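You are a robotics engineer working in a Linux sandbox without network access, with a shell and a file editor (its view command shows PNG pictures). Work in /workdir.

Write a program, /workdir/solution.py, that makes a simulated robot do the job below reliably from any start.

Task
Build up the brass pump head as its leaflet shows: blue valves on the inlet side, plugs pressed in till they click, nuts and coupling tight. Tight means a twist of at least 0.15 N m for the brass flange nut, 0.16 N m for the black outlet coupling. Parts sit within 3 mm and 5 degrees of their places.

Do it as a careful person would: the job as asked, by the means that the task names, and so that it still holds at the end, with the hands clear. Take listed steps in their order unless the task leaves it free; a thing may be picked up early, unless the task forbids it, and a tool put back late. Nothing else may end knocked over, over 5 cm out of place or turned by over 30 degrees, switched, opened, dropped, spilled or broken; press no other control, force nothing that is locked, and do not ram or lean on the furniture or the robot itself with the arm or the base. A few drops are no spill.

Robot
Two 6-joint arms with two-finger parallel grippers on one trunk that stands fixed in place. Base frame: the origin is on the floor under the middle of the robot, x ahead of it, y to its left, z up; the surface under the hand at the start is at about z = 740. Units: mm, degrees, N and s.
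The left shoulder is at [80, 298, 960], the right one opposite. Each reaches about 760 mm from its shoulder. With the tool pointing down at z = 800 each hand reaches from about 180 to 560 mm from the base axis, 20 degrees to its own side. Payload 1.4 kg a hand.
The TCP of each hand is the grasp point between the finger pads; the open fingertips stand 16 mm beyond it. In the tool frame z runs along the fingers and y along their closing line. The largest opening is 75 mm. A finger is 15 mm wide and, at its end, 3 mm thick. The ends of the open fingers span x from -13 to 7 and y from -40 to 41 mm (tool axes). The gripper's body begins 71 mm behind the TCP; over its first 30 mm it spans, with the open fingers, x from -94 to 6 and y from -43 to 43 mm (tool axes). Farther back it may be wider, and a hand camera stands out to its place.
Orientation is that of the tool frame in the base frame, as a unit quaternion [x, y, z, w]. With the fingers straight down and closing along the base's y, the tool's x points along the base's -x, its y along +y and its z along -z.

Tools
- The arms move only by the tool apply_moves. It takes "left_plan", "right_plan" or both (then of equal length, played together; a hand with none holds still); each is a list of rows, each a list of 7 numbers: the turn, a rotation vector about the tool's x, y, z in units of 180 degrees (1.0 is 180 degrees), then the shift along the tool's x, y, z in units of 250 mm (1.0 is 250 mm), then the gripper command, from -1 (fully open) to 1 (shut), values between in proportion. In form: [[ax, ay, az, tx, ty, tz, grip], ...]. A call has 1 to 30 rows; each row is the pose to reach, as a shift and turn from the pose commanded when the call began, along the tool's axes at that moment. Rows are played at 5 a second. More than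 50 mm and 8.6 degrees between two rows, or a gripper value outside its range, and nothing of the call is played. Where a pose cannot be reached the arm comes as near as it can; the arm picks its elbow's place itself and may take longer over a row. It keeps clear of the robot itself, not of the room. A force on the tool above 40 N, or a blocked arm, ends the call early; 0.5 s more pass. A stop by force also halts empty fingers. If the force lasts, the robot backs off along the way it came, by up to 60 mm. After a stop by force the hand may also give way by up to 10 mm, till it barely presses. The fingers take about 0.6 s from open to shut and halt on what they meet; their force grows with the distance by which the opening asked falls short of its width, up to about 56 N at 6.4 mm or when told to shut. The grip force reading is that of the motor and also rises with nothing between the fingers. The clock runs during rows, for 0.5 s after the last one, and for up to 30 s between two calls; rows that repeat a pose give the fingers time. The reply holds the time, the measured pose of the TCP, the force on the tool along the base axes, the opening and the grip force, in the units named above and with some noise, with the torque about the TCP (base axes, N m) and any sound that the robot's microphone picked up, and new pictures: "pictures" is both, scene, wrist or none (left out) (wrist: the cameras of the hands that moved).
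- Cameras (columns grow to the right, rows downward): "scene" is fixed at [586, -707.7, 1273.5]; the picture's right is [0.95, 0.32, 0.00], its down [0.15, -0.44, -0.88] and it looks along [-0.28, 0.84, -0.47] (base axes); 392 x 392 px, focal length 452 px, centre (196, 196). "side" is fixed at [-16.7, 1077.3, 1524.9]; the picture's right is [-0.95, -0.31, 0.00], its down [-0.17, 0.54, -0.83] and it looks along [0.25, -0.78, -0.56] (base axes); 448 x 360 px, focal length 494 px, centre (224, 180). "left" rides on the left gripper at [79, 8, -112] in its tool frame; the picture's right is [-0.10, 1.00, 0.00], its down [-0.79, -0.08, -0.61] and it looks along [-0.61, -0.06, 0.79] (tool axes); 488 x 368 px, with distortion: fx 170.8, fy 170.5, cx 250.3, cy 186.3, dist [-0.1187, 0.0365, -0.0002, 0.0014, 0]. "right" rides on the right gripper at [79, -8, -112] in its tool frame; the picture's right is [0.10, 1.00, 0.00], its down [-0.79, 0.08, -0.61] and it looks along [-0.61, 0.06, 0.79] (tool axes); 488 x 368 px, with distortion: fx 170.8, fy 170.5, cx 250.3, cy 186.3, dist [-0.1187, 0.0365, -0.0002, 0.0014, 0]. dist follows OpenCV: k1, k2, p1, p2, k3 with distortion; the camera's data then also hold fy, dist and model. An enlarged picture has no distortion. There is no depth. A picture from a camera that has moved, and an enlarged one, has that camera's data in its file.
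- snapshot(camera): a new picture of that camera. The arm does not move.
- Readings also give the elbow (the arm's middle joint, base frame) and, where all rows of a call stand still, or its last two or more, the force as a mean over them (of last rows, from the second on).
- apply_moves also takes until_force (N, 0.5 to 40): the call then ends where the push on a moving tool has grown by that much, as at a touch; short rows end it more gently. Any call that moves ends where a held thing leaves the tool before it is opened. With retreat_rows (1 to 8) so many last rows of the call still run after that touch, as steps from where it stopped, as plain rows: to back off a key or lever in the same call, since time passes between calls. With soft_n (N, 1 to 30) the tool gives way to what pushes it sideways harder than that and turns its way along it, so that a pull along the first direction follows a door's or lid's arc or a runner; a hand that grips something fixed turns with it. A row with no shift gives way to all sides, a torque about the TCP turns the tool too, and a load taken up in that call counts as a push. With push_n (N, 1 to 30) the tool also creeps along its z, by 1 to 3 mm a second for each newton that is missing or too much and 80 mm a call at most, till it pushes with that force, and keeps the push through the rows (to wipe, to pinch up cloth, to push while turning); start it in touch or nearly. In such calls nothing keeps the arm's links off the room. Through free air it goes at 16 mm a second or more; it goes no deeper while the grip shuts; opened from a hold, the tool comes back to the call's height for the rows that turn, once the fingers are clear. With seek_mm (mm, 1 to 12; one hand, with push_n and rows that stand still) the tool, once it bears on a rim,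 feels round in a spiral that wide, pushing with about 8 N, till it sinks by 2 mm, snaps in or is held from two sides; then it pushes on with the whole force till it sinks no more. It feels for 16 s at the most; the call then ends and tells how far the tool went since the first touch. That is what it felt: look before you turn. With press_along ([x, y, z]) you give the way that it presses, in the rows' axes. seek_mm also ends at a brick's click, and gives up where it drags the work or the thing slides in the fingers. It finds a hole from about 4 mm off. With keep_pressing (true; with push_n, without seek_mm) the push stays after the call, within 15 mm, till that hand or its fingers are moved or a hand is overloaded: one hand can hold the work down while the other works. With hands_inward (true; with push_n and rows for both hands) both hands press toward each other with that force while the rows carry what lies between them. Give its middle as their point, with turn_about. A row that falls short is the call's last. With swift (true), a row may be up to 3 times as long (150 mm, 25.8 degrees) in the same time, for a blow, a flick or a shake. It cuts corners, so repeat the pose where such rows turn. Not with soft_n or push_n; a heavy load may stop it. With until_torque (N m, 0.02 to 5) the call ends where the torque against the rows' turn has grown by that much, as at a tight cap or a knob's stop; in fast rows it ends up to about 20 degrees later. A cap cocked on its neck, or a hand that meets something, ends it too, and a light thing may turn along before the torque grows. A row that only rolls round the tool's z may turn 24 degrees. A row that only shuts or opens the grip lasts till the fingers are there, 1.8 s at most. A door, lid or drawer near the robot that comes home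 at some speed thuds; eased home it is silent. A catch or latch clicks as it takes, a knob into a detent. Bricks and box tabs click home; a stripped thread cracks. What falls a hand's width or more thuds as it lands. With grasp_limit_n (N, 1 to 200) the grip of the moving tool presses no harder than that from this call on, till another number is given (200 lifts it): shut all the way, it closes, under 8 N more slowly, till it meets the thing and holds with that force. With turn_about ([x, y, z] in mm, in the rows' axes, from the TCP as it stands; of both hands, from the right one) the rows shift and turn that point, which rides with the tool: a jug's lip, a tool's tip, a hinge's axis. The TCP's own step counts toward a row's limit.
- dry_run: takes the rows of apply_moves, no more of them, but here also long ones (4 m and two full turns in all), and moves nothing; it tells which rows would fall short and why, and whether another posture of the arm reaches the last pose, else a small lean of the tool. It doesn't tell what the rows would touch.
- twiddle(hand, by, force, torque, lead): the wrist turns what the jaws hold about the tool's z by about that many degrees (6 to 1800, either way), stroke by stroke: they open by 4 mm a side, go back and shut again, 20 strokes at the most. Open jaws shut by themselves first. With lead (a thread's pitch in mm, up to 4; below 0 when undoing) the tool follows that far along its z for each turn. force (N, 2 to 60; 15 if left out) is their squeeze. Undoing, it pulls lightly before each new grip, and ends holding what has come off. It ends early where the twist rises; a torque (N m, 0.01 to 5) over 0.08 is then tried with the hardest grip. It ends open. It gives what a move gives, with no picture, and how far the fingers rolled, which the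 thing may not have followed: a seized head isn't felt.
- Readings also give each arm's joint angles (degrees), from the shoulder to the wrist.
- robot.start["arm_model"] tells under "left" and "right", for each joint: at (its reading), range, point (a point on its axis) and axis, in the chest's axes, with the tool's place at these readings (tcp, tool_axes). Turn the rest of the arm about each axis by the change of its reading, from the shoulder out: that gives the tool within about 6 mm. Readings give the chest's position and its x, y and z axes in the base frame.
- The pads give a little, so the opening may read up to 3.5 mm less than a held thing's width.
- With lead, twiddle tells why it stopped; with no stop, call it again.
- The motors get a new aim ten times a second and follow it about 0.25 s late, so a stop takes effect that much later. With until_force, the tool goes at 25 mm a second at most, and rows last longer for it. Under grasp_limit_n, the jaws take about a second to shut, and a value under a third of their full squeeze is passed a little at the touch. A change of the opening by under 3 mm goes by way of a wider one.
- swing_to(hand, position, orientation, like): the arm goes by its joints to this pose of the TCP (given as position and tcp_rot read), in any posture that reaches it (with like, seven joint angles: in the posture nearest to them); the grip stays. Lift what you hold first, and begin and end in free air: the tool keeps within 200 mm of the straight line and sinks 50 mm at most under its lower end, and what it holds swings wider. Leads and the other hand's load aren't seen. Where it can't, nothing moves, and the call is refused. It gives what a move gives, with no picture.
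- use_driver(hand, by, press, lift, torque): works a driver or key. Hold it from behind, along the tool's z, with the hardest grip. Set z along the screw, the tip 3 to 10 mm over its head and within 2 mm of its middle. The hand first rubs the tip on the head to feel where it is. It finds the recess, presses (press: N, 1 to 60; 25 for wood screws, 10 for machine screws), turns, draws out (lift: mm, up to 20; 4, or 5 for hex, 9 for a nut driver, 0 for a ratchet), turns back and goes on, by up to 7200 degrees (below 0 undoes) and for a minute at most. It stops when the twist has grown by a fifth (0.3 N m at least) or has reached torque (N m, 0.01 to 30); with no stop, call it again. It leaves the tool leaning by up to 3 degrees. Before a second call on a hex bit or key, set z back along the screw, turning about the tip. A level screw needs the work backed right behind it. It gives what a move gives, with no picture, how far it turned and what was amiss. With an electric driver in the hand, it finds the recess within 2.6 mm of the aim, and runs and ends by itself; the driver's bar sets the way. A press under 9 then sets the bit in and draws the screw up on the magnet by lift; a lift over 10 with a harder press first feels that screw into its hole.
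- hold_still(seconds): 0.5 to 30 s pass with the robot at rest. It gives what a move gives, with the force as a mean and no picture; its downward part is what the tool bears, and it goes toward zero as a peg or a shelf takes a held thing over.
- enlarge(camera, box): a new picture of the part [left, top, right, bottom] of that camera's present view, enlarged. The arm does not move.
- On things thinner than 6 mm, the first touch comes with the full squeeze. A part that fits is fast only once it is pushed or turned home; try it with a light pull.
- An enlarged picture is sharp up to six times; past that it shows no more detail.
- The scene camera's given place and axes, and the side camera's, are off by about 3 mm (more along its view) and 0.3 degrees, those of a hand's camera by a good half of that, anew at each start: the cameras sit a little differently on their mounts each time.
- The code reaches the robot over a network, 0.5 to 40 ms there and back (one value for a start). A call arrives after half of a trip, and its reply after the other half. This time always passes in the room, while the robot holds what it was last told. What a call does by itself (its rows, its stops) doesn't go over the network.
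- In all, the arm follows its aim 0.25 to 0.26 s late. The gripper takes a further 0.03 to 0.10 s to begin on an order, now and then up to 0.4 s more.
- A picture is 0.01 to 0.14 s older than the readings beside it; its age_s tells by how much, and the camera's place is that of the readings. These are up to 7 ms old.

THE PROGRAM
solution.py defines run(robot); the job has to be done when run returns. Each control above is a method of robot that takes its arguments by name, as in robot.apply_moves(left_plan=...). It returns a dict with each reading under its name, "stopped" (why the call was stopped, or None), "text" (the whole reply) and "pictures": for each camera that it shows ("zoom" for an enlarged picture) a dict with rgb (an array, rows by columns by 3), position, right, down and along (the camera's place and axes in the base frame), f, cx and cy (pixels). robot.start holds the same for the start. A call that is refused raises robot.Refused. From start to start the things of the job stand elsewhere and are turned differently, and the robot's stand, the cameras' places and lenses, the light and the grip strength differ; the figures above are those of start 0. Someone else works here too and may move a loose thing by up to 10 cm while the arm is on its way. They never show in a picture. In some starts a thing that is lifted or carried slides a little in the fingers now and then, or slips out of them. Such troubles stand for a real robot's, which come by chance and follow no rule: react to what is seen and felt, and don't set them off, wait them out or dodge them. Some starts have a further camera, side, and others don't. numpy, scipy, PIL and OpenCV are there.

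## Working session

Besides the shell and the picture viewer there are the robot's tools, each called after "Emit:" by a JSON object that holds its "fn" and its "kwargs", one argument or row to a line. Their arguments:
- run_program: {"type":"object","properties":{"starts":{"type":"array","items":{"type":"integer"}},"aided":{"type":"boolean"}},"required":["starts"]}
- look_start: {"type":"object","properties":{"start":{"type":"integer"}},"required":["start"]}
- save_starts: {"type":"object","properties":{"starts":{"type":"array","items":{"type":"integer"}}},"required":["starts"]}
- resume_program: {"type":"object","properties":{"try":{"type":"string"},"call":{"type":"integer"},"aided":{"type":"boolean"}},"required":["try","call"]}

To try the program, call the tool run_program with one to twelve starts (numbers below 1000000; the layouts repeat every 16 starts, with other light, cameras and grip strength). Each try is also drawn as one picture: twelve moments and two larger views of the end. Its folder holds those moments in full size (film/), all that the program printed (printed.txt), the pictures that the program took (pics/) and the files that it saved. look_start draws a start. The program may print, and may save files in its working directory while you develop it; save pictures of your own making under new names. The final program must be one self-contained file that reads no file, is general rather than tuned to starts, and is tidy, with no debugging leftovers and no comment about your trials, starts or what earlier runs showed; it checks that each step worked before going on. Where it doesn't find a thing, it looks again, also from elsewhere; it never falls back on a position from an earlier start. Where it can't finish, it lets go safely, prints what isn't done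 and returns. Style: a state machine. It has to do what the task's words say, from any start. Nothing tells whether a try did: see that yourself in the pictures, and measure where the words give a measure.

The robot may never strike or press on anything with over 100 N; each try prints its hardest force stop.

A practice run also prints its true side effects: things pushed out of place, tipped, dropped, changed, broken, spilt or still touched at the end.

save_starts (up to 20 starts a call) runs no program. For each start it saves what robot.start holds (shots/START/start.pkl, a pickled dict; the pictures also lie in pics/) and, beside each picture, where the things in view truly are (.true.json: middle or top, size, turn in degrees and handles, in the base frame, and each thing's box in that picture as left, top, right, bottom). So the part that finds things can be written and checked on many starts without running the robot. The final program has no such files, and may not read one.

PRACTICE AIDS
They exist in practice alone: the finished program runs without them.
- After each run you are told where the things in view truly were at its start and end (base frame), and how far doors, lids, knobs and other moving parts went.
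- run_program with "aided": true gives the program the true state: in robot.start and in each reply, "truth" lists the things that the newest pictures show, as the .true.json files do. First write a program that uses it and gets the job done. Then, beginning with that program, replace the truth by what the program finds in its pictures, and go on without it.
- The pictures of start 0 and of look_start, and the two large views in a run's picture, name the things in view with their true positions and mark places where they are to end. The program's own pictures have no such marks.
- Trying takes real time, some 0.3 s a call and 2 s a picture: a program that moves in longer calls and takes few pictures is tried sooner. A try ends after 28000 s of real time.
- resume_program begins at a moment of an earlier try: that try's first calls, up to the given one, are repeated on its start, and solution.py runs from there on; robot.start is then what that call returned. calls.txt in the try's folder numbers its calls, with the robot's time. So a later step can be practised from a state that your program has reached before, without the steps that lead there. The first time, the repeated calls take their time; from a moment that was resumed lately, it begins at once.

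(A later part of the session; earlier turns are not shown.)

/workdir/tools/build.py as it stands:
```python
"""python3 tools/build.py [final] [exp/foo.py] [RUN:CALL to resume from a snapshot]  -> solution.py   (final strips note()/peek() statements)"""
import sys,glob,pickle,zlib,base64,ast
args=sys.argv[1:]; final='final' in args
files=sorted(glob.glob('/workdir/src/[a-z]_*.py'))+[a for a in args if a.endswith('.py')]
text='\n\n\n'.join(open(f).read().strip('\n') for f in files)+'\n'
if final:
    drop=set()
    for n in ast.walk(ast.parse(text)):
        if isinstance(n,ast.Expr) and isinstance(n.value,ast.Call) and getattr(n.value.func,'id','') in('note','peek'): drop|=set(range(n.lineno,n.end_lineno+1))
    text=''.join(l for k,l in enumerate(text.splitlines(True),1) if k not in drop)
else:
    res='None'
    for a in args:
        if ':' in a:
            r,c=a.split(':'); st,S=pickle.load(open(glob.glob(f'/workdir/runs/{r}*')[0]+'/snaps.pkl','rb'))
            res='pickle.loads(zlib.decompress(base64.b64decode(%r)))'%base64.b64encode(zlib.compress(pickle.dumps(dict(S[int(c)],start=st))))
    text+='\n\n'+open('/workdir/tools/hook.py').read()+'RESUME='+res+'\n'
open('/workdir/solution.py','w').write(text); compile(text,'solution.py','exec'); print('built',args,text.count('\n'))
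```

```bash
cd /workdir && python3 tools/build.py final && python3 /tmp/tidy.py; wc -l solution.py; diff solution.py /tmp/final_v10.py | head -300
```

```text
built ['final'] 2155
unused ['_', 'run']
edges {'eye'}
long []
[]
2155 solution.py
833c833
<         path = path[np.minimum.accumulate(slack(path)) > min(1 * DEG, slack(self.q) - 0.5 * DEG)]
---
>         path = path[np.minimum.accumulate(slack(path)) > 1 * DEG]
849,851c849
<                 return
<         if opening > self.width:    # fingers that can't open mustn't wedge themselves in
<             self.opening = max(self.width - 0.5, 1)
---
>                 break
1272,1273c1270
<         by_nipple = [held @ Pose((kind.tip + 10 - kind.shape.height) * Z)] * (kind is COUPLINGS)
<         return [(guess, spread_about(guess, PAD, [3, 0.6, 3], [0.7, 6, 0.7])) for guess in [held] + by_nipple]
---
>         return [(held, spread_about(held, PAD, [3, 0.6, 3], [0.7, 6, 0.7]))]
1460c1457
<     base, thread, plans = bench.seat(kind, place).p, kind.entered - kind.seat, []
---
>     base, plans = bench.seat(kind, place).p, []
1465c1462
<             cost = rate(bench, arm, tools, kind.widest + 9, (0, thread, thread + 31))
---
>             cost = rate(bench, arm, tools, kind.widest + 9, (0, kind.entered - kind.seat, 30))
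1495,1496c1492,1493
< def travel(bench, arm, goal, load, others):
<     """Goes to a posture over the lowest arch that keeps clear of all on the bench and of these other parts."""
---
> def travel(bench, arm, goal, load=NO_LOAD):
>     """Goes to a posture over the lowest arch that keeps clear."""
1502,1504c1499
<         centres, radii = arm_balls(arm, path, max(arm.width, arm.opening), load)
<         gaps = np.min([*bench.gaps(centres, radii),
<                        *(part.kind.shape.gaps(part.pose.inv @ centres, radii) for part in others)], 0)
---
>         gaps = np.min(bench.gaps(*arm_balls(arm, path, max(arm.width, arm.opening), load)), 0)
1721c1716
<             self.take_posture(self.arm.rest)
---
>             travel(self.bench, self.arm, self.arm.rest)
1729,1734d1723
<     def take_posture(self, goal):
<         """Travels with the part that is held, or clear of the one that was left on its place."""
<         load = NO_LOAD if self.held is None else self.kind.load(self.held)
<         left = [Part(step.kind, step.pose) for step in self.steps[:1] if step.pose is not None and self.held is None]
<         travel(self.bench, self.arm, goal, load, left)
< 
1736c1725,1726
<         self.take_posture(self.arm.calibration.joints(tool))
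---
>         load = NO_LOAD if self.held is None else self.kind.load(self.held)
>         travel(self.bench, self.arm, self.arm.calibration.joints(tool), load)
1757c1747
<         self.take_posture(lookout(self.bench, arm, point)[1])
---
>         travel(self.bench, arm, lookout(self.bench, arm, point)[1])
1793,1794d1782
<         elif not self.gripping:
<             raise Mishap(f"the {self.kind.name} has slipped")
1984c1972
<         A close fit is found by swaying. A plug is aimed at the top of its valve, and pressed till it clicks.
---
>         A plug is aimed at the top of its valve, swayed into the port and pressed till it clicks.
1991c1979
<             for way in [outward, np.cross(Z, outward)] * (kind in (PLUGS, COUPLINGS)):
---
>             for way in [outward, np.cross(Z, outward)] * (kind is PLUGS):
1996c1984
<             arm.glide(arm.tool.shifted((kind.entered - 1.5 - self.height) * Z), 0.1, rest=1)
---
>             arm.glide(arm.tool.shifted((kind.entered - 3 - self.height) * Z), 0.1, rest=1)
2069,2073c2057,2059
<         off = arm.tool.p - strokes.tool(step.pose, strokes.heading(arm.tool)).p
<         if norm(off[:2]) > 10:
<             raise Mishap(f"the fingers aren't round the {self.kind.name}")
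<         if off[2] > 2.5:
<             sink(arm, PAD.p, off[2])
---
>         too_high = arm.tool.p[2] - strokes.tool(step.pose, strokes.first).p[2]
>         if too_high > 2.5:
>             sink(arm, PAD.p, too_high)
2116,2117c2102
<         holding = self.arm.opening == 0 and self.arm.width > 3
<         if self.held is not None and holding:
---
>         if self.held is not None and self.gripping:
2123c2108
<         if holding:
---
>         if self.arm.opening == 0 and self.arm.width > 3:
2144c2129
<             self.take_posture(self.arm.rest)
---
>             travel(self.bench, self.arm, self.arm.rest)
```

Emit:
{"fn": "run_program", "kwargs": {
  "starts": [216,172,173,174,175,176,177,178,179,180,181,182]
}}

```text
start 216: the program ran to its end; ended at 2322 s after 1403 calls; force stops 0; side effects: none; picture: runs/034_start216/film.png
truly, at the start (base frame, mm): blue check valve middle [315.0, -8.0, 755.0], turned 14.0 degrees; blue check valve middle [316.0, 265.0, 755.0], turned -114.0 degrees; blue check valve middle [356.0, -47.0, 755.0], turned 11.0 degrees; black valve cover middle [426.0, -44.0, 756.0], turned -45.0 degrees; red check valve middle [545.0, 351.0, 755.0], turned -156.0 degrees; red check valve middle [486.0, 368.0, 755.0], turned 133.0 degrees; red check valve middle [520.0, 298.0, 755.0], turned -172.0 degrees; black valve cover middle [470.0, 1.0, 756.0], turned -45.0 degrees; large jetter middle [612.0, -115.0, 753.0], turned 167.0 degrees; valve plug middle [386.0, 227.0, 750.0], turned 11.0 degrees; valve plug middle [351.0, 354.0, 750.0], turned -72.0 degrees; valve plug middle [412.0, 343.0, 750.0], turned -145.0 degrees; brass flange nut middle [660.0, -215.0, 747.0], turned 41.0 degrees; brass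 flange nut middle [503.0, -154.0, 747.0], turned 20.0 degrees; valve plug middle [377.0, 88.0, 750.0], turned -105.0 degrees; valve plug middle [266.0, 167.0, 750.0], turned -139.0 degrees
truly, at the end (base frame, mm): blue check valve middle [527.0, 78.0, 789.0], turned 26.0 degrees; blue check valve middle [497.0, 108.0, 789.0], turned -112.0 degrees; blue check valve middle [557.0, 47.0, 789.0], turned 25.0 degrees; black valve cover middle [564.0, 116.0, 812.0], turned -45.0 degrees; red check valve middle [565.0, 116.0, 789.0], turned 172.0 degrees; red check valve middle [535.0, 147.0, 789.0], turned 84.0 degrees; red check valve middle [596.0, 86.0, 789.0], turned 157.0 degrees; black valve cover middle [526.0, 78.0, 812.0], turned -45.0 degrees; large jetter middle [637.0, 6.0, 811.0], turned -177.0 degrees; valve plug middle [497.0, 109.0, 798.0], turned 4.0 degrees; valve plug middle [535.0, 147.0, 798.0], turned -31.0 degrees; valve plug middle [596.0, 86.0, 798.0], turned -174.0 degrees; brass flange nut middle [619.0, 63.0, 823.0], turned 151.0 degrees; brass flange nut middle [581.0, 24.0, 823.0], turned 31.0 degrees; valve plug middle [558.0, 48.0, 798.0], turned -102.0 degrees; valve plug middle [565.0, 116.0, 798.0], turned -50.0 degrees
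GRASP: the fingers didn't close on the plug
GRASP: the fingers didn't close on the nut
The pump head is built up.

start 172: the program ran to its end; ended at 1997 s after 1101 calls; force stops 0; side effects: none; picture: runs/034_start172/film.png
truly, at the start (base frame, mm): blue check valve middle [488.0, 357.0, 755.0], turned -152.0 degrees; blue check valve middle [272.0, 191.0, 755.0], turned 48.0 degrees; blue check valve middle [324.0, 363.0, 755.0], turned 128.0 degrees; black valve cover middle [173.0, 48.0, 744.0], turned -91.0 degrees; red check valve middle [573.0, 415.0, 755.0], turned 171.0 degrees; red check valve middle [343.0, 230.0, 755.0], turned 78.0 degrees; red check valve middle [238.0, 418.0, 755.0], turned -170.0 degrees; black valve cover middle [286.0, 55.0, 756.0], turned -94.0 degrees; large jetter middle [386.0, -124.0, 753.0], turned -58.0 degrees; valve plug middle [296.0, 260.0, 750.0], turned 94.0 degrees; valve plug middle [221.0, 204.0, 750.0], turned 77.0 degrees; valve plug middle [174.0, 289.0, 750.0], turned 23.0 degrees; brass flange nut middle [506.0, 27.0, 747.0], turned 66.0 degrees; brass flange nut middle [276.0, -238.0, 747.0], turned 136.0 degrees; valve plug middle [634.0, 281.0, 750.0], turned 33.0 degrees; valve plug middle [510.0, 88.0, 750.0], turned 138.0 degrees
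truly, at the end (base frame, mm): blue check valve middle [378.0, 126.0, 789.0], turned 161.0 degrees; blue check valve middle [378.0, 40.0, 789.0], turned 35.0 degrees; blue check valve middle [378.0, 83.0, 789.0], turned 72.0 degrees; black valve cover middle [432.0, 83.0, 812.0], turned -90.0 degrees; red check valve middle [432.0, 82.0, 789.0], turned 129.0 degrees; red check valve middle [432.0, 39.0, 789.0], turned 64.0 degrees; red check valve middle [432.0, 126.0, 789.0], turned 173.0 degrees; black valve cover middle [377.0, 82.0, 812.0], turned -90.0 degrees; large jetter middle [405.0, -45.0, 811.0], turned -46.0 degrees; valve plug middle [378.0, 125.0, 798.0], turned 33.0 degrees; valve plug middle [432.0, 39.0, 798.0], turned -179.0 degrees; valve plug middle [432.0, 125.0, 798.0], turned 127.0 degrees; brass flange nut middle [378.0, 6.0, 823.0], turned 75.0 degrees; brass flange nut middle [432.0, 158.0, 823.0], turned 157.0 degrees; valve plug middle [432.0, 82.0, 798.0], turned 4.0 degrees; valve plug middle [378.0, 39.0, 798.0], turned 77.0 degrees
GRASP: the fingers didn't close on the plug
The pump head is built up.

start 173: the program ran to its end; ended at 2074 s after 1248 calls; force stops 1, the hardest at 40 N; side effects: none; picture: runs/034_start173/film.png
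truly, at the start (base frame, mm): blue check valve middle [435.0, 230.0, 755.0], turned 12.0 degrees; blue check valve middle [518.0, 3.0, 755.0], turned 116.0 degrees; blue check valve middle [228.0, 119.0, 755.0], turned 119.0 degrees; black valve cover middle [202.0, -111.0, 756.0], turned -97.0 degrees; red check valve middle [389.0, 46.0, 755.0], turned -43.0 degrees; red check valve middle [280.0, 40.0, 755.0], turned 178.0 degrees; red check valve middle [175.0, 162.0, 755.0], turned 42.0 degrees; black valve cover middle [285.0, -141.0, 756.0], turned -95.0 degrees; large jetter middle [373.0, -365.0, 753.0], turned 82.0 degrees; valve plug middle [300.0, 132.0, 750.0], turned 84.0 degrees; valve plug middle [489.0, -120.0, 750.0], turned 29.0 degrees; valve plug middle [339.0, 80.0, 750.0], turned 71.0 degrees; brass flange nut middle [531.0, -206.0, 747.0], turned -22.0 degrees; brass flange nut middle [455.0, -352.0, 747.0], turned 78.0 degrees; valve plug middle [492.0, 55.0, 750.0], turned -77.0 degrees; valve plug middle [431.0, 122.0, 750.0], turned 145.0 degrees
truly, at the end (base frame, mm): blue check valve middle [378.0, -75.0, 789.0], turned -31.0 degrees; blue check valve middle [378.0, -160.0, 789.0], turned 84.0 degrees; blue check valve middle [377.0, -117.0, 789.0], turned 68.0 degrees; black valve cover middle [431.0, -118.0, 812.0], turned 90.0 degrees; red check valve middle [432.0, -161.0, 789.0], turned -159.0 degrees; red check valve middle [432.0, -118.0, 789.0], turned 148.0 degrees; red check valve middle [432.0, -75.0, 789.0], turned -121.0 degrees; black valve cover middle [377.0, -117.0, 812.0], turned -90.0 degrees; large jetter middle [405.0, -246.0, 811.0], turned 51.0 degrees; valve plug middle [432.0, -75.0, 798.0], turned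 100.0 degrees; valve plug middle [378.0, -161.0, 798.0], turned 90.0 degrees; valve plug middle [378.0, -75.0, 798.0], turned 85.0 degrees; brass flange nut middle [378.0, -194.0, 823.0], turned 74.0 degrees; brass flange nut middle [432.0, -193.0, 823.0], turned 15.0 degrees; valve plug middle [432.0, -161.0, 798.0], turned -106.0 degrees; valve plug middle [432.0, -118.0, 798.0], turned 133.0 degrees
APPROACH: the blue valve doesn't lie as it did
GRASP: the fingers didn't close on the cover
DRAG: the left arm was stopped: stopped in row 8 (left hand): the force on the tool passed its limit at 40 N (the readings are from after the stop); the commanded pose is now the measured one
The pump head is built up.

start 174: the program ran to its end; ended at 1938 s after 1131 calls; force stops 0; side effects: none; picture: runs/034_start174/film.png
truly, at the start (base frame, mm): blue check valve middle [280.0, 353.0, 755.0], turned -80.0 degrees; blue check valve middle [376.0, 220.0, 755.0], turned 89.0 degrees; blue check valve middle [406.0, 372.0, 755.0], turned -47.0 degrees; black valve cover middle [189.0, 28.0, 751.0], turned -90.0 degrees; red check valve middle [203.0, 236.0, 755.0], turned -70.0 degrees; red check valve middle [470.0, 290.0, 755.0], turned 66.0 degrees; red check valve middle [575.0, 172.0, 755.0], turned -96.0 degrees; black valve cover middle [279.0, 14.0, 756.0], turned -78.0 degrees; large jetter middle [331.0, -265.0, 753.0], turned 16.0 degrees; valve plug middle [196.0, 296.0, 750.0], turned 178.0 degrees; valve plug middle [543.0, 309.0, 750.0], turned 95.0 degrees; valve plug middle [255.0, 191.0, 750.0], turned 71.0 degrees; brass flange nut middle [323.0, 217.0, 747.0], turned 59.0 degrees; brass flange nut middle [481.0, -217.0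, 747.0], turned -85.0 degrees; valve plug middle [457.0, 360.0, 750.0], turned 44.0 degrees; valve plug middle [273.0, 282.0, 750.0], turned 17.0 degrees
truly, at the end (base frame, mm): blue check valve middle [378.0, 33.0, 789.0], turned -155.0 degrees; blue check valve middle [378.0, -10.0, 789.0], turned 1.0 degrees; blue check valve middle [378.0, 76.0, 789.0], turned -50.0 degrees; black valve cover middle [431.0, 33.0, 812.0], turned -90.0 degrees; red check valve middle [432.0, 76.0, 789.0], turned 171.0 degrees; red check valve middle [432.0, 33.0, 789.0], turned 32.0 degrees; red check valve middle [432.0, -10.0, 789.0], turned -116.0 degrees; black valve cover middle [377.0, 33.0, 812.0], turned -90.0 degrees; large jetter middle [405.0, -96.0, 811.0], turned 75.0 degrees; valve plug middle [432.0, 76.0, 798.0], turned -136.0 degrees; valve plug middle [432.0, -10.0, 798.0], turned 19.0 degrees; valve plug middle [378.0, 33.0, 798.0], turned 72.0 degrees; brass flange nut middle [378.0, 109.0, 823.0], turned -91.0 degrees; brass flange nut middle [432.0, 109.0, 823.0], turned -85.0 degrees; valve plug middle [432.0, 33.0, 798.0], turned -17.0 degrees; valve plug middle [378.0, 76.0, 798.0], turned -59.0 degrees
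APPROACH: the nut doesn't lie as it did
The pump head is built up.

start 175: the program ran to its end; ended at 1941 s after 1091 calls; force stops 0; side effects: none; picture: runs/034_start175/film.png
truly, at the start (base frame, mm): blue check valve middle [454.0, 222.0, 755.0], turned 20.0 degrees; blue check valve middle [496.0, 140.0, 755.0], turned -171.0 degrees; blue check valve middle [275.0, 159.0, 755.0], turned 153.0 degrees; black valve cover middle [192.0, -155.0, 754.0], turned -78.0 degrees; red check valve middle [281.0, 221.0, 755.0], turned -55.0 degrees; red check valve middle [513.0, -39.0, 755.0], turned -163.0 degrees; red check valve middle [214.0, 7.0, 755.0], turned -90.0 degrees; black valve cover middle [282.0, -142.0, 756.0], turned -81.0 degrees; large jetter middle [284.0, -402.0, 753.0], turned -13.0 degrees; valve plug middle [292.0, 87.0, 750.0], turned -118.0 degrees; valve plug middle [590.0, 112.0, 750.0], turned -152.0 degrees; valve plug middle [348.0, 55.0, 750.0], turned 162.0 degrees; brass flange nut middle [462.0, -369.0, 747.0], turned -4.0 degrees; brass flange nut middle [205.0, -422.0, 747.0], turned -39.0 degrees; valve plug middle [522.0, -90.0, 750.0], turned -51.0 degrees; valve plug middle [279.0, 19.0, 750.0], turned 151.0 degrees
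truly, at the end (base frame, mm): blue check valve middle [378.0, -75.0, 789.0], turned -27.0 degrees; blue check valve middle [378.0, -161.0, 789.0], turned 140.0 degrees; blue check valve middle [378.0, -117.0, 789.0], turned 106.0 degrees; black valve cover middle [431.0, -117.0, 812.0], turned -90.0 degrees; red check valve middle [432.0, -74.0, 789.0], turned -100.0 degrees; red check valve middle [432.0, -161.0, 789.0], turned -179.0 degrees; red check valve middle [432.0, -117.0, 789.0], turned -74.0 degrees; black valve cover middle [377.0, -117.0, 812.0], turned -90.0 degrees; large jetter middle [405.0, -245.0, 811.0], turned 29.0 degrees; valve plug middle [432.0, -117.0, 798.0], turned -134.0 degrees; valve plug middle [432.0, -74.0, 798.0], turned 160.0 degrees; valve plug middle [378.0, -74.0, 798.0], turned 179.0 degrees; brass flange nut middle [378.0, -41.0, 823.0], turned -83.0 degrees; brass flange nut middle [432.0, -193.0, 823.0], turned 72.0 degrees; valve plug middle [378.0, -160.0, 798.0], turned -19.0 degrees; valve plug middle [378.0, -117.0, 798.0], turned 136.0 degrees
GRASP: the fingers didn't close on the cover
The pump head is built up.

start 176: the program ran to its end; ended at 2334 s after 1550 calls; force stops 0; side effects: none; picture: runs/034_start176/film.png
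truly, at the start (base frame, mm): blue check valve middle [298.0, 375.0, 755.0], turned 116.0 degrees; blue check valve middle [550.0, 158.0, 755.0], turned -54.0 degrees; blue check valve middle [528.0, 96.0, 755.0], turned 72.0 degrees; black valve cover middle [218.0, 23.0, 756.0], turned -99.0 degrees; red check valve middle [210.0, 282.0, 755.0], turned -57.0 degrees; red check valve middle [414.0, 281.0, 755.0], turned -163.0 degrees; red check valve middle [544.0, 247.0, 755.0], turned 145.0 degrees; black valve cover middle [280.0, 18.0, 756.0], turned -90.0 degrees; large jetter middle [313.0, -72.0, 748.0], turned 98.0 degrees; valve plug middle [222.0, 351.0, 750.0], turned 9.0 degrees; valve plug middle [431.0, 202.0, 750.0], turned -95.0 degrees; valve plug middle [355.0, 235.0, 750.0], turned -10.0 degrees; brass flange nut middle [311.0, -207.0, 747.0], turned 9.0 degrees; brass flange nut middle [285.0, -131.0, 747.0], turned 53.0 degrees; valve plug middle [241.0, 225.0, 750.0], turned -159.0 degrees; valve plug middle [374.0, 166.0, 750.0], turned -115.0 degrees
truly, at the end (base frame, mm): blue check valve middle [378.0, 76.0, 789.0], turned 40.0 degrees; blue check valve middle [378.0, 33.0, 789.0], turned -70.0 degrees; blue check valve middle [378.0, -10.0, 789.0], turned 57.0 degrees; black valve cover middle [431.0, 33.0, 812.0], turned -90.0 degrees; red check valve middle [432.0, 76.0, 789.0], turned 134.0 degrees; red check valve middle [432.0, 33.0, 789.0], turned 165.0 degrees; red check valve middle [432.0, -10.0, 789.0], turned 115.0 degrees; black valve cover middle [377.0, 33.0, 812.0], turned -90.0 degrees; large jetter middle [405.0, -95.0, 811.0], turned -61.0 degrees; valve plug middle [432.0, 75.0, 798.0], turned -80.0 degrees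; valve plug middle [378.0, 33.0, 798.0], turned -127.0 degrees; valve plug middle [378.0, 76.0, 798.0], turned -56.0 degrees; brass flange nut middle [432.0, 108.0, 823.0], turned -36.0 degrees; brass flange nut middle [378.0, -43.0, 823.0], turned 141.0 degrees; valve plug middle [432.0, -11.0, 798.0], turned -130.0 degrees; valve plug middle [378.0, -10.0, 798.0], turned -111.0 degrees
The pump head is built up.

start 177: the program ran to its end; ended at 1987 s after 1160 calls; force stops 0; side effects: none; picture: runs/034_start177/film.png
truly, at the start (base frame, mm): blue check valve middle [292.0, 180.0, 755.0], turned -65.0 degrees; blue check valve middle [507.0, 234.0, 755.0], turned 75.0 degrees; blue check valve middle [629.0, 142.0, 755.0], turned -62.0 degrees; black valve cover middle [288.0, 3.0, 752.0], turned -86.0 degrees; red check valve middle [557.0, 194.0, 755.0], turned 131.0 degrees; red check valve middle [622.0, 375.0, 755.0], turned -159.0 degrees; red check valve middle [390.0, 154.0, 755.0], turned -58.0 degrees; black valve cover middle [374.0, 16.0, 756.0], turned -82.0 degrees; large jetter middle [532.0, -195.0, 753.0], turned -74.0 degrees; valve plug middle [682.0, 302.0, 750.0], turned -109.0 degrees; valve plug middle [333.0, 248.0, 750.0], turned -141.0 degrees; valve plug middle [621.0, 42.0, 750.0], turned -143.0 degrees; brass flange nut middle [448.0, -194.0, 747.0], turned -160.0 degrees; brass flange nut middle [325.0, -132.0, 747.0], turned 69.0 degrees; valve plug middle [484.0, 348.0, 750.0], turned -165.0 degrees; valve plug middle [277.0, 344.0, 750.0], turned -129.0 degrees
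truly, at the end (base frame, mm): blue check valve middle [478.0, 75.0, 789.0], turned -33.0 degrees; blue check valve middle [478.0, 32.0, 789.0], turned 44.0 degrees; blue check valve middle [478.0, -11.0, 789.0], turned -80.0 degrees; black valve cover middle [531.0, 33.0, 812.0], turned 90.0 degrees; red check valve middle [532.0, -11.0, 789.0], turned 115.0 degrees; red check valve middle [532.0, 76.0, 789.0], turned 166.0 degrees; red check valve middle [532.0, 32.0, 789.0], turned -75.0 degrees; black valve cover middle [477.0, 32.0, 812.0], turned -90.0 degrees; large jetter middle [505.0, -95.0, 811.0], turned -53.0 degrees; valve plug middle [532.0, -11.0, 798.0], turned -153.0 degrees; valve plug middle [478.0, 75.0, 798.0], turned 157.0 degrees; valve plug middle [478.0, -11.0, 798.0], turned -127.0 degrees; brass flange nut middle [532.0, -44.0, 823.0], turned -151.0 degrees; brass flange nut middle [478.0, 108.0, 823.0], turned 39.0 degrees; valve plug middle [532.0, 32.0, 798.0], turned 150.0 degrees; valve plug middle [532.0, 75.0, 798.0], turned 97.0 degrees
The pump head is built up.

start 178: the program ran to its end; ended at 1877 s after 1049 calls; force stops 0; side effects: none; picture: runs/034_start178/film.png
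truly, at the start (base frame, mm): blue check valve middle [466.0, 219.0, 755.0], turned 26.0 degrees; blue check valve middle [235.0, 285.0, 755.0], turned 135.0 degrees; blue check valve middle [378.0, 236.0, 755.0], turned -166.0 degrees; black valve cover middle [220.0, -32.0, 756.0], turned -90.0 degrees; red check valve middle [544.0, 24.0, 755.0], turned 118.0 degrees; red check valve middle [211.0, 171.0, 755.0], turned -149.0 degrees; red check valve middle [514.0, -23.0, 755.0], turned 34.0 degrees; black valve cover middle [280.0, -32.0, 756.0], turned -90.0 degrees; large jetter middle [373.0, -221.0, 753.0], turned -180.0 degrees; valve plug middle [447.0, 271.0, 750.0], turned -100.0 degrees; valve plug middle [519.0, -92.0, 750.0], turned -154.0 degrees; valve plug middle [177.0, 37.0, 750.0], turned 2.0 degrees; brass flange nut middle [314.0, -221.0, 747.0], turned -67.0 degrees; brass flange nut middle [259.0, -162.0, 747.0], turned 101.0 degrees; valve plug middle [440.0, 140.0, 750.0], turned 112.0 degrees; valve plug middle [219.0, 101.0, 750.0], turned -44.0 degrees
truly, at the end (base frame, mm): blue check valve middle [378.0, 26.0, 789.0], turned 61.0 degrees; blue check valve middle [378.0, -17.0, 789.0], turned 162.0 degrees; black valve cover middle [431.0, -17.0, 812.0], turned -90.0 degrees; red check valve middle [432.0, -18.0, 789.0], turned 105.0 degrees; red check valve middle [432.0, 26.0, 789.0], turned 91.0 degrees; red check valve middle [432.0, -60.0, 789.0], turned 3.0 degrees; black valve cover middle [377.0, -17.0, 812.0], turned -90.0 degrees; large jetter middle [405.0, -145.0, 811.0], turned 93.0 degrees; valve plug middle [432.0, 26.0, 798.0], turned -145.0 degrees; valve plug middle [378.0, -60.0, 798.0], turned -121.0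 degrees; valve plug middle [432.0, -60.0, 798.0], turned 121.0 degrees; brass flange nut middle [378.0, 59.0, 823.0], turned 163.0 degrees; brass flange nut middle [378.0, -93.0, 823.0], turned 131.0 degrees; valve plug middle [378.0, -17.0, 798.0], turned 39.0 degrees; valve plug middle [378.0, 26.0, 798.0], turned -105.0 degrees; valve plug middle [432.0, -17.0, 798.0], turned 15.0 degrees
CARRY: the right arm was stopped: stopped in row 2 (right hand): the held thing left the tool; the commanded pose is now the measured one
The pump head is built up.

start 179: the program ran to its end; ended at 2048 s after 1273 calls; force stops 0; side effects: none; picture: runs/034_start179/film.png
truly, at the start (base frame, mm): blue check valve middle [578.0, 272.0, 755.0], turned 92.0 degrees; blue check valve middle [170.0, -64.0, 755.0], turned -27.0 degrees; blue check valve middle [443.0, 154.0, 755.0], turned 91.0 degrees; black valve cover middle [220.0, -82.0, 756.0], turned -90.0 degrees; red check valve middle [499.0, 141.0, 755.0], turned -9.0 degrees; red check valve middle [312.0, 95.0, 755.0], turned 87.0 degrees; red check valve middle [420.0, 300.0, 755.0], turned -90.0 degrees; black valve cover middle [286.0, -72.0, 756.0], turned -91.0 degrees; large jetter middle [538.0, -157.0, 753.0], turned 12.0 degrees; valve plug middle [331.0, 148.0, 750.0], turned 34.0 degrees; valve plug middle [596.0, 198.0, 750.0], turned -15.0 degrees; valve plug middle [519.0, -62.0, 750.0], turned -167.0 degrees; brass flange nut middle [299.0, -207.0, 747.0], turned -117.0 degrees; brass flange nut middle [478.0, -387.0, 747.0], turned 43.0 degrees; valve plug middle [511.0, 65.0, 750.0], turned -150.0 degrees; valve plug middle [232.0, 248.0, 750.0], turned -111.0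 degrees
truly, at the end (base frame, mm): blue check valve middle [378.0, -24.0, 789.0], turned 31.0 degrees; blue check valve middle [378.0, -110.0, 789.0], turned 79.0 degrees; blue check valve middle [378.0, -67.0, 789.0], turned 57.0 degrees; black valve cover middle [431.0, -67.0, 812.0], turned -90.0 degrees; red check valve middle [432.0, -67.0, 789.0], turned -39.0 degrees; red check valve middle [432.0, -110.0, 789.0], turned 74.0 degrees; red check valve middle [432.0, -24.0, 789.0], turned -138.0 degrees; black valve cover middle [377.0, -67.0, 812.0], turned -90.0 degrees; large jetter middle [405.0, -195.0, 811.0], turned 23.0 degrees; valve plug middle [432.0, -110.0, 798.0], turned 5.0 degrees; valve plug middle [432.0, -67.0, 798.0], turned -44.0 degrees; valve plug middle [378.0, -110.0, 798.0], turned -137.0 degrees; brass flange nut middle [378.0, -143.0, 823.0], turned -113.0 degrees; brass flange nut middle [432.0, -143.0, 823.0], turned -174.0 degrees; valve plug middle [378.0, -67.0, 798.0], turned 179.0 degrees; valve plug middle [432.0, -24.0, 798.0], turned 115.0 degrees
The pump head is built up.

start 180: the program ran to its end; ended at 1949 s after 1164 calls; force stops 0; side effects: none; picture: runs/034_start180/film.png
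truly, at the start (base frame, mm): blue check valve middle [376.0, 333.0, 755.0], turned -149.0 degrees; blue check valve middle [207.0, 160.0, 755.0], turned -144.0 degrees; blue check valve middle [589.0, 284.0, 755.0], turned 60.0 degrees; black valve cover middle [220.0, 18.0, 756.0], turned -90.0 degrees; red check valve middle [271.0, 162.0, 755.0], turned -116.0 degrees; red check valve middle [194.0, 291.0, 755.0], turned -104.0 degrees; red check valve middle [435.0, 362.0, 755.0], turned -175.0 degrees; black valve cover middle [288.0, 16.0, 756.0], turned -94.0 degrees; large jetter middle [276.0, -188.0, 753.0], turned -176.0 degrees; valve plug middle [288.0, 216.0, 750.0], turned -72.0 degrees; valve plug middle [351.0, 239.0, 750.0], turned 43.0 degrees; valve plug middle [450.0, 294.0, 750.0], turned -76.0 degrees; brass flange nut middle [542.0, -70.0, 747.0], turned 37.0 degrees; brass flange nut middle [274.0, -234.0, 747.0], turned -97.0 degrees; valve plug middle [470.0, 219.0, 750.0], turned 159.0 degrees; valve plug middle [502.0, -20.0, 750.0], turned -11.0 degrees
truly, at the end (base frame, mm): blue check valve middle [378.0, 33.0, 789.0], turned 122.0 degrees; blue check valve middle [378.0, -11.0, 789.0], turned -116.0 degrees; blue check valve middle [378.0, 76.0, 789.0], turned 42.0 degrees; black valve cover middle [431.0, 33.0, 812.0], turned -90.0 degrees; red check valve middle [432.0, -10.0, 789.0], turned -130.0 degrees; red check valve middle [432.0, 76.0, 789.0], turned 72.0 degrees; red check valve middle [432.0, 33.0, 789.0], turned 140.0 degrees; black valve cover middle [377.0, 32.0, 812.0], turned -90.0 degrees; large jetter middle [405.0, -96.0, 811.0], turned -163.0 degrees; valve plug middle [432.0, 33.0, 798.0], turned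 -101.0 degrees; valve plug middle [378.0, 75.0, 798.0], turned 14.0 degrees; valve plug middle [432.0, 76.0, 798.0], turned -122.0 degrees; brass flange nut middle [378.0, 108.0, 823.0], turned -8.0 degrees; brass flange nut middle [432.0, -43.0, 823.0], turned 49.0 degrees; valve plug middle [432.0, -10.0, 798.0], turned 100.0 degrees; valve plug middle [378.0, -11.0, 798.0], turned 23.0 degrees
The pump head is built up.

start 181: the program ran to its end; ended at 2029 s after 1225 calls; force stops 0; side effects: none; picture: runs/034_start181/film.png
truly, at the start (base frame, mm): blue check valve middle [391.0, 308.0, 755.0], turned -175.0 degrees; blue check valve middle [227.0, 122.0, 755.0], turned -75.0 degrees; blue check valve middle [529.0, 56.0, 755.0], turned 144.0 degrees; black valve cover middle [218.0, -38.0, 756.0], turned -95.0 degrees; red check valve middle [495.0, 170.0, 755.0], turned 64.0 degrees; red check valve middle [283.0, 328.0, 755.0], turned -72.0 degrees; red check valve middle [365.0, 177.0, 755.0], turned -161.0 degrees; black valve cover middle [287.0, -27.0, 756.0], turned -95.0 degrees; large jetter middle [539.0, -140.0, 753.0], turned -23.0 degrees; valve plug middle [429.0, 199.0, 750.0], turned -124.0 degrees; valve plug middle [319.0, 268.0, 750.0], turned 64.0 degrees; valve plug middle [283.0, 209.0, 750.0], turned 75.0 degrees; brass flange nut middle [522.0, -16.0, 747.0], turned -165.0 degrees; brass flange nut middle [512.0, -88.0, 747.0], turned -161.0 degrees; valve plug middle [454.0, 253.0, 750.0], turned -92.0 degrees; valve plug middle [277.0, 119.0, 750.0], turned -170.0 degrees
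truly, at the end (base frame, mm): blue check valve middle [378.0, 26.0, 789.0], turned -175.0 degrees; blue check valve middle [378.0, -17.0, 789.0], turned -45.0 degrees; blue check valve middle [378.0, -61.0, 789.0], turned 114.0 degrees; black valve cover middle [431.0, -17.0, 812.0], turned -90.0 degrees; red check valve middle [431.0, -61.0, 789.0], turned 48.0 degrees; red check valve middle [432.0, 26.0, 789.0], turned -163.0 degrees; red check valve middle [432.0, -17.0, 789.0], turned 170.0 degrees; black valve cover middle [377.0, -17.0, 812.0], turned -90.0 degrees; large jetter middle [406.0, -145.0, 811.0], turned -11.0 degrees; valve plug middle [378.0, -17.0, 798.0], turned -168.0 degrees; valve plug middle [432.0, -17.0, 798.0], turned 35.0 degrees; valve plug middle [378.0, 26.0, 798.0], turned 60.0 degrees; brass flange nut middle [378.0, 59.0, 823.0], turned 44.0 degrees; brass flange nut middle [378.0, -93.0, 823.0], turned -114.0 degrees; valve plug middle [432.0, -60.0, 798.0], turned -153.0 degrees; valve plug middle [378.0, -60.0, 798.0], turned -96.0 degrees
APPROACH: the red valve doesn't lie as it did
The pump head is built up.

start 182: the program ran to its end; ended at 1906 s after 1078 calls; force stops 0; side effects: none; picture: runs/034_start182/film.png
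truly, at the start (base frame, mm): blue check valve middle [414.0, 183.0, 755.0], turned -119.0 degrees; blue check valve middle [347.0, 183.0, 755.0], turned 83.0 degrees; blue check valve middle [386.0, 120.0, 755.0], turned -56.0 degrees; black valve cover middle [269.0, -36.0, 756.0], turned -81.0 degrees; red check valve middle [308.0, 263.0, 755.0], turned -134.0 degrees; red check valve middle [284.0, 190.0, 755.0], turned -130.0 degrees; red check valve middle [261.0, 271.0, 755.0], turned -122.0 degrees; black valve cover middle [331.0, -34.0, 756.0], turned -87.0 degrees; large jetter middle [353.0, -239.0, 753.0], turned -149.0 degrees; valve plug middle [411.0, 273.0, 750.0], turned 92.0 degrees; valve plug middle [560.0, 321.0, 750.0], turned 7.0 degrees; valve plug middle [326.0, 100.0, 750.0], turned -109.0 degrees; brass flange nut middle [288.0, -170.0, 747.0], turned -110.0 degrees; brass flange nut middle [494.0, -224.0, 747.0], turned -29.0 degrees; valve plug middle [474.0, 290.0, 750.0], turned 100.0 degrees; valve plug middle [528.0, 134.0, 750.0], turned 21.0 degrees
truly, at the end (base frame, mm): blue check valve middle [428.0, -17.0, 789.0], turned -150.0 degrees; blue check valve middle [428.0, 26.0, 789.0], turned 55.0 degrees; blue check valve middle [428.0, -60.0, 789.0], turned -69.0 degrees; black valve cover middle [482.0, -17.0, 812.0], turned -90.0 degrees; red check valve middle [482.0, 26.0, 789.0], turned 151.0 degrees; red check valve middle [482.0, -60.0, 789.0], turned -115.0 degrees; red check valve middle [482.0, -17.0, 789.0], turned 133.0 degrees; black valve cover middle [427.0, -17.0, 812.0], turned -90.0 degrees; large jetter middle [455.0, -146.0, 811.0], turned -167.0 degrees; valve plug middle [482.0, -60.0, 798.0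], turned 32.0 degrees; valve plug middle [482.0, 26.0, 798.0], turned -66.0 degrees; valve plug middle [428.0, -17.0, 798.0], turned -109.0 degrees; brass flange nut middle [482.0, 59.0, 823.0], turned -157.0 degrees; brass flange nut middle [482.0, -93.0, 823.0], turned 29.0 degrees; valve plug middle [428.0, 26.0, 798.0], turned -24.0 degrees; valve plug middle [428.0, -60.0, 798.0], turned -95.0 degrees
APPROACH: the red valve doesn't lie as it did
The pump head is built up.
```

```bash
cd /workdir && cp -r src /tmp/src_v11 && cp solution.py /tmp/final_v11.py && ls runs/034_start178 && ls runs/034_start178/film | head -30 && cat tools/raw.py && grep -n "left the tool" runs/034_start178/calls.txt | head
```

```text
calls.txt
film
film.png
pics
printed.txt
solution.py
00_0s.png
01_48s.png
02_97s.png
03_176s.png
04_273s.png
05_424s.png
06_614s.png
07_767s.png
08_946s.png
09_1232s.png
10_1524s.png
11_1877s.png
"""./py tools/raw.py RUN a b [OUT cols size]: list (and tile) the raw pictures of calls a..b"""
from dev import *
d='runs/'+sys.argv[1]; calls=[l.split() for l in open(d+'/calls.txt') if l[0].isdigit()]
E=[c for c in calls if c[3]=='enlarge']; fs=sorted(glob.glob(d+'/pics/*zoom.png'),key=lambda f:int(os.path.basename(f).split('_')[0]))
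print(len(E),len(fs)); ims=[]
want=lambda n: n in map(int,sys.argv[2].split(',')) if ',' in sys.argv[2] else int(sys.argv[2])<=n<=int(sys.argv[3])
for c,f in zip(E[::-1],fs[::-1]):
    if not want(int(c[0])): continue
    J=json.load(open(f[:-3]+'json')); J=J.get('camera',J) if isinstance(J.get('camera'),dict) else J; im=np.array(Image.open(f).convert('RGB'))
    P=camera_pose(J); r=P.R@unit(np.array([(im.shape[1]/2-J['cx'])/J['f'],(im.shape[0]/2-J['cy'])/J['f'],1])); t=(745-P.p[2])/r[2]
    s=f"{c[0]} {c[1]}s at {(P.p+t*r)[:2].round()} w {im.shape[1]/J['f']*t:.0f}"
    if len(sys.argv)>4:
        k=int(sys.argv[6])/max(im.shape[:2]); ims.append(label(cv2.resize(((im/255.)**.75*255).astype(np.uint8),None,fx=k,fy=k,interpolation=cv2.INTER_AREA),s))
    else: ims.append(s+' '+os.path.basename(f)+' cam '+str(P.p.round()))
tile(ims[::-1],f'view/{sys.argv[4]}.png',int(sys.argv[5])) if len(sys.argv)>4 else print('\n'.join(ims[::-1]))
```

View /workdir/runs/034_start178/film.png

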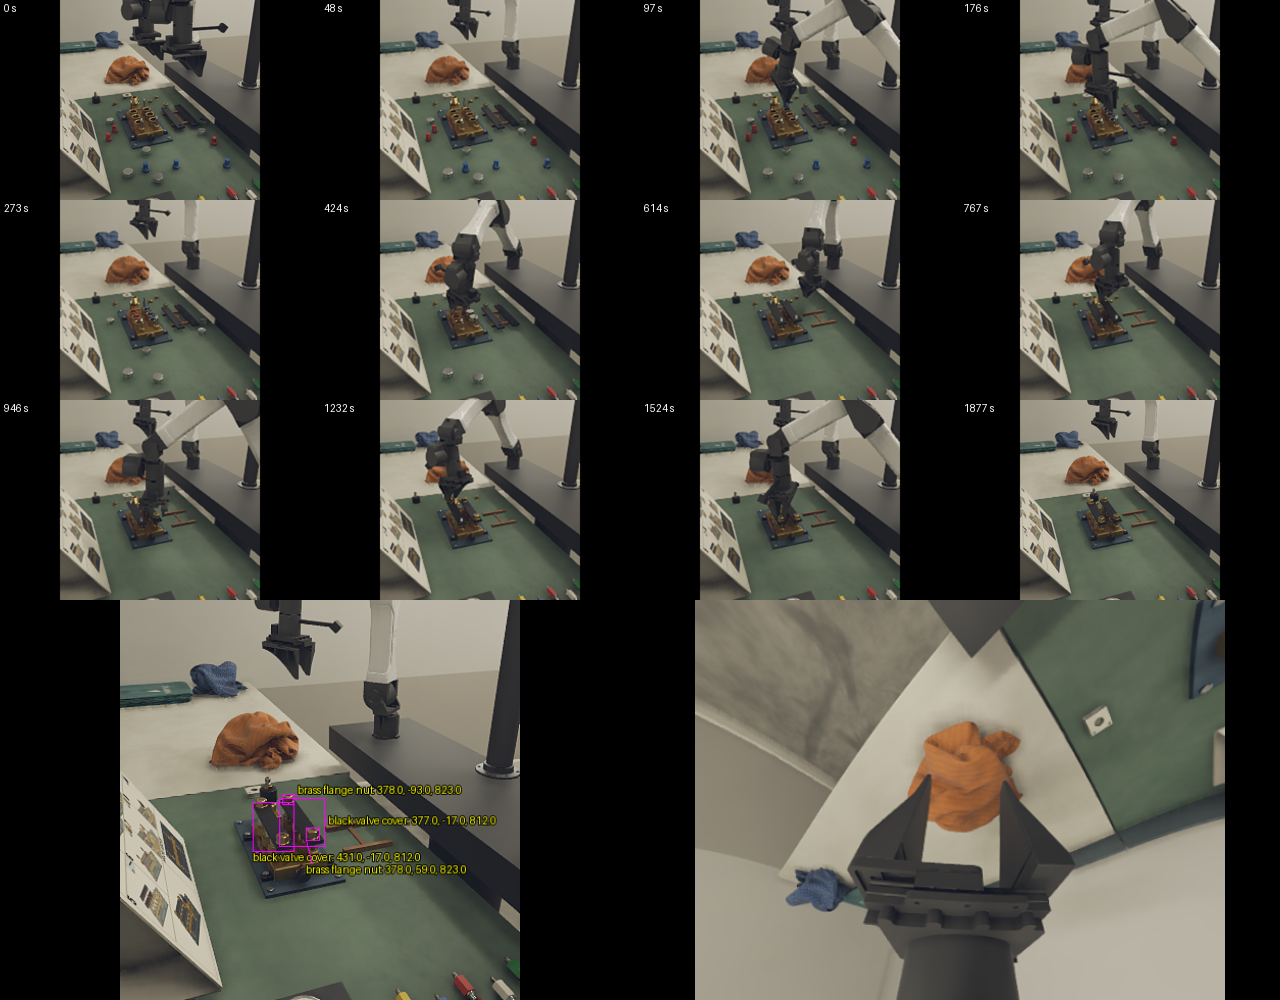

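```bash
cd /workdir && ./py tools/raw.py 034_start178 0 260 | tail -90
```

```text
20 24.4s at [555.  15.] w 183 023_zoom.png cam [ 383.  152. 1040.]
21 25.0s at [457. 130.] w 157 024_zoom.png cam [ 383.  152. 1040.]
22 26.3s at [531. 224.] w 220 025_zoom.png cam [ 383.  152. 1040.]
24 29.4s at [418.  17.] w 437 028_zoom.png cam [ 363.  275. 1040.]
25 29.8s at [526. 244.] w 568 029_zoom.png cam [ 363.  275. 1040.]
26 29.9s at [473. 219.] w 174 030_zoom.png cam [ 363.  275. 1040.]
27 30.6s at [454. 275.] w 192 031_zoom.png cam [ 363.  275. 1040.]
28 31.9s at [590. 274.] w 183 032_zoom.png cam [ 363.  275. 1040.]
29 33.1s at [466. 384.] w 200 033_zoom.png cam [ 363.  275. 1040.]
31 36.8s at [399. -47.] w 374 036_zoom.png cam [ 207.  272. 1066.]
32 37.1s at [259. 247.] w 566 037_zoom.png cam [ 207.  272. 1066.]
33 37.3s at [388. 235.] w 174 038_zoom.png cam [ 207.  272. 1066.]
34 38.0s at [236. 286.] w 172 039_zoom.png cam [ 207.  272. 1066.]
35 38.7s at [372. 387.] w 193 040_zoom.png cam [ 207.  272. 1066.]
36 40.0s at [285. 389.] w 191 041_zoom.png cam [ 207.  272. 1066.]
37 40.7s at [245. 409.] w 204 042_zoom.png cam [ 207.  272. 1066.]
38 42.1s at [328. 414.] w 198 043_zoom.png cam [ 207.  272. 1066.]
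42 51.3s at [391. -71.] w 404 049_zoom.png cam [ 219. -155. 1068.]
43 51.7s at [ 259. -109.] w 589 050_zoom.png cam [ 219. -155. 1068.]
44 51.8s at [ 269. -247.] w 192 051_zoom.png cam [ 219. -155. 1068.]
45 53.1s at [ 305. -219.] w 188 052_zoom.png cam [ 220. -155. 1068.]
46 54.2s at [ 368. -225.] w 196 054_zoom.png cam [ 220. -155. 1068.]
47 55.4s at [ 252. -158.] w 174 055_zoom.png cam [ 220. -155. 1068.]
48 56.5s at [179.  48.] w 192 056_zoom.png cam [ 220. -155. 1068.]
50 60.1s at [424.  -8.] w 482 059_zoom.png cam [ 376. -178. 1042.]
51 60.4s at [ 528. -108.] w 563 060_zoom.png cam [ 376. -178. 1042.]
52 60.6s at [ 488. -249.] w 152 061_zoom.png cam [ 376. -178. 1042.]
54 63.8s at [439. -69.] w 403 063_zoom.png cam [ 362. -294. 1040.]
55 64.2s at [ 525. -275.] w 566 064_zoom.png cam [ 362. -294. 1040.]
56 64.3s at [ 435. -382.] w 149 065_zoom.png cam [ 362. -294. 1040.]
57 65.3s at [ 430. -314.] w 135 066_zoom.png cam [ 362. -294. 1040.]
58 66.4s at [ 561. -314.] w 179 068_zoom.png cam [ 362. -294. 1040.]
60 69.7s at [413. -25.] w 391 070_zoom.png cam [ 205. -293. 1068.]
61 70.1s at [ 260. -280.] w 576 071_zoom.png cam [ 205. -293. 1068.]
62 70.3s at [ 402. -322.] w 179 072_zoom.png cam [ 205. -293. 1068.]
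67 80.0s at [454. 219.] w 324 079_zoom.png cam [355. 254. 896.]
68 80.2s at [475. 214.] w 126 080_zoom.png cam [355. 254. 896.]
72 87.2s at [530. 194.] w 130 085_zoom.png cam [355. 255. 896.]
74 90.5s at [ 383. -116.] w 255 088_zoom.png cam [350.  48. 939.]
76 92.9s at [ 384. -116.] w 240 090_zoom.png cam [351.  48. 916.]
86 108.1s at [ 379. -106.] w 212 103_zoom.png cam [352.  48. 933.]
89 112.8s at [367. 240.] w 317 106_zoom.png cam [281. 269. 916.]
90 112.9s at [385. 235.] w 118 107_zoom.png cam [282. 269. 916.]
94 120.0s at [422. 219.] w 117 112_zoom.png cam [283. 268. 914.]
96 123.8s at [396. -49.] w 242 115_zoom.png cam [310.  54. 958.]
98 126.6s at [401. -51.] w 233 117_zoom.png cam [311.  57. 932.]
108 141.6s at [394. -44.] w 206 129_zoom.png cam [312.  56. 948.]
111 147.1s at [227. 284.] w 313 133_zoom.png cam [158. 254. 927.]
112 147.3s at [238. 289.] w 115 134_zoom.png cam [158. 254. 927.]
116 156.3s at [265. 299.] w 105 139_zoom.png cam [159. 253. 927.]
118 161.2s at [387.   2.] w 225 141_zoom.png cam [326.  85. 969.]
120 164.1s at [390.   1.] w 231 143_zoom.png cam [324.  85. 946.]
128 175.6s at [388.   5.] w 200 153_zoom.png cam [326.  84. 961.]
131 179.5s at [514. -31.] w 339 156_zoom.png cam [385.  15. 875.]
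132 179.7s at [599.  -5.] w 123 157_zoom.png cam [385.  15. 875.]
133 180.9s at [528. -32.] w 132 158_zoom.png cam [385.  15. 875.]
138 188.3s at [621. -67.] w 155 164_zoom.png cam [388.  15. 878.]
140 190.8s at [ 473. -118.] w 291 166_zoom.png cam [340.  34. 920.]
142 193.2s at [ 474. -118.] w 263 168_zoom.png cam [340.  32. 896.]
150 205.0s at [ 460. -101.] w 224 177_zoom.png cam [342.  31. 913.]
153 208.2s at [541.  24.] w 345 181_zoom.png cam [434.  91. 879.]
154 208.4s at [553.  13.] w 141 182_zoom.png cam [434.  91. 879.]
158 214.6s at [630. -41.] w 152 186_zoom.png cam [433.  91. 878.]
160 217.1s at [472. -74.] w 294 188_zoom.png cam [344.  75. 922.]
162 219.6s at [471. -71.] w 261 191_zoom.png cam [342.  74. 898.]
172 234.7s at [459. -55.] w 225 202_zoom.png cam [344.  72. 915.]
175 239.6s at [192. 168.] w 348 205_zoom.png cam [164. 194. 941.]
176 239.8s at [209. 168.] w 128 206_zoom.png cam [164. 194. 940.]
181 249.1s at [245. 152.] w 105 212_zoom.png cam [139. 196. 929.]
183 254.0s at [417.   2.] w 226 214_zoom.png cam [486.  70. 974.]
185 256.3s at [416.   3.] w 233 217_zoom.png cam [487.  72. 951.]
192 266.2s at [418.   6.] w 200 224_zoom.png cam [488.  70. 966.]
197 279.1s at [ 499. -101.] w 328 230_zoom.png cam [ 418. -150.  892.]
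198 279.2s at [598. -33.] w 121 231_zoom.png cam [ 419. -150.  892.]
199 280.6s at [520. -84.] w 128 232_zoom.png cam [ 420. -150.  892.]
203 287.1s at [570. -54.] w 119 236_zoom.png cam [ 419. -151.  893.]
205 290.3s at [395. -13.] w 247 239_zoom.png cam [ 321. -159.  936.]
207 292.9s at [397. -14.] w 235 241_zoom.png cam [ 322. -159.  912.]
220 312.5s at [395. -17.] w 216 255_zoom.png cam [ 322. -158.  934.]
225 323.0s at [422. 131.] w 324 261_zoom.png cam [339. 120. 908.]
226 323.2s at [444. 135.] w 121 262_zoom.png cam [339. 120. 908.]
230 329.6s at [490. 143.] w 114 266_zoom.png cam [341. 119. 909.]
232 333.3s at [389. -59.] w 225 268_zoom.png cam [332.  68. 951.]
234 335.7s at [391. -61.] w 224 270_zoom.png cam [332.  67. 928.]
243 348.9s at [391. -59.] w 205 280_zoom.png cam [333.  67. 947.]
246 353.5s at [203.  98.] w 326 283_zoom.png cam [151. 144. 923.]
247 353.7s at [217.  92.] w 120 284_zoom.png cam [151. 144. 923.]
251 361.4s at [244.  74.] w 109 289_zoom.png cam [152. 144. 924.]
253 365.4s at [378.   1.] w 228 291_zoom.png cam [379.  98. 968.]
255 368.1s at [377.  -4.] w 234 293_zoom.png cam [379.  99. 943.]
```

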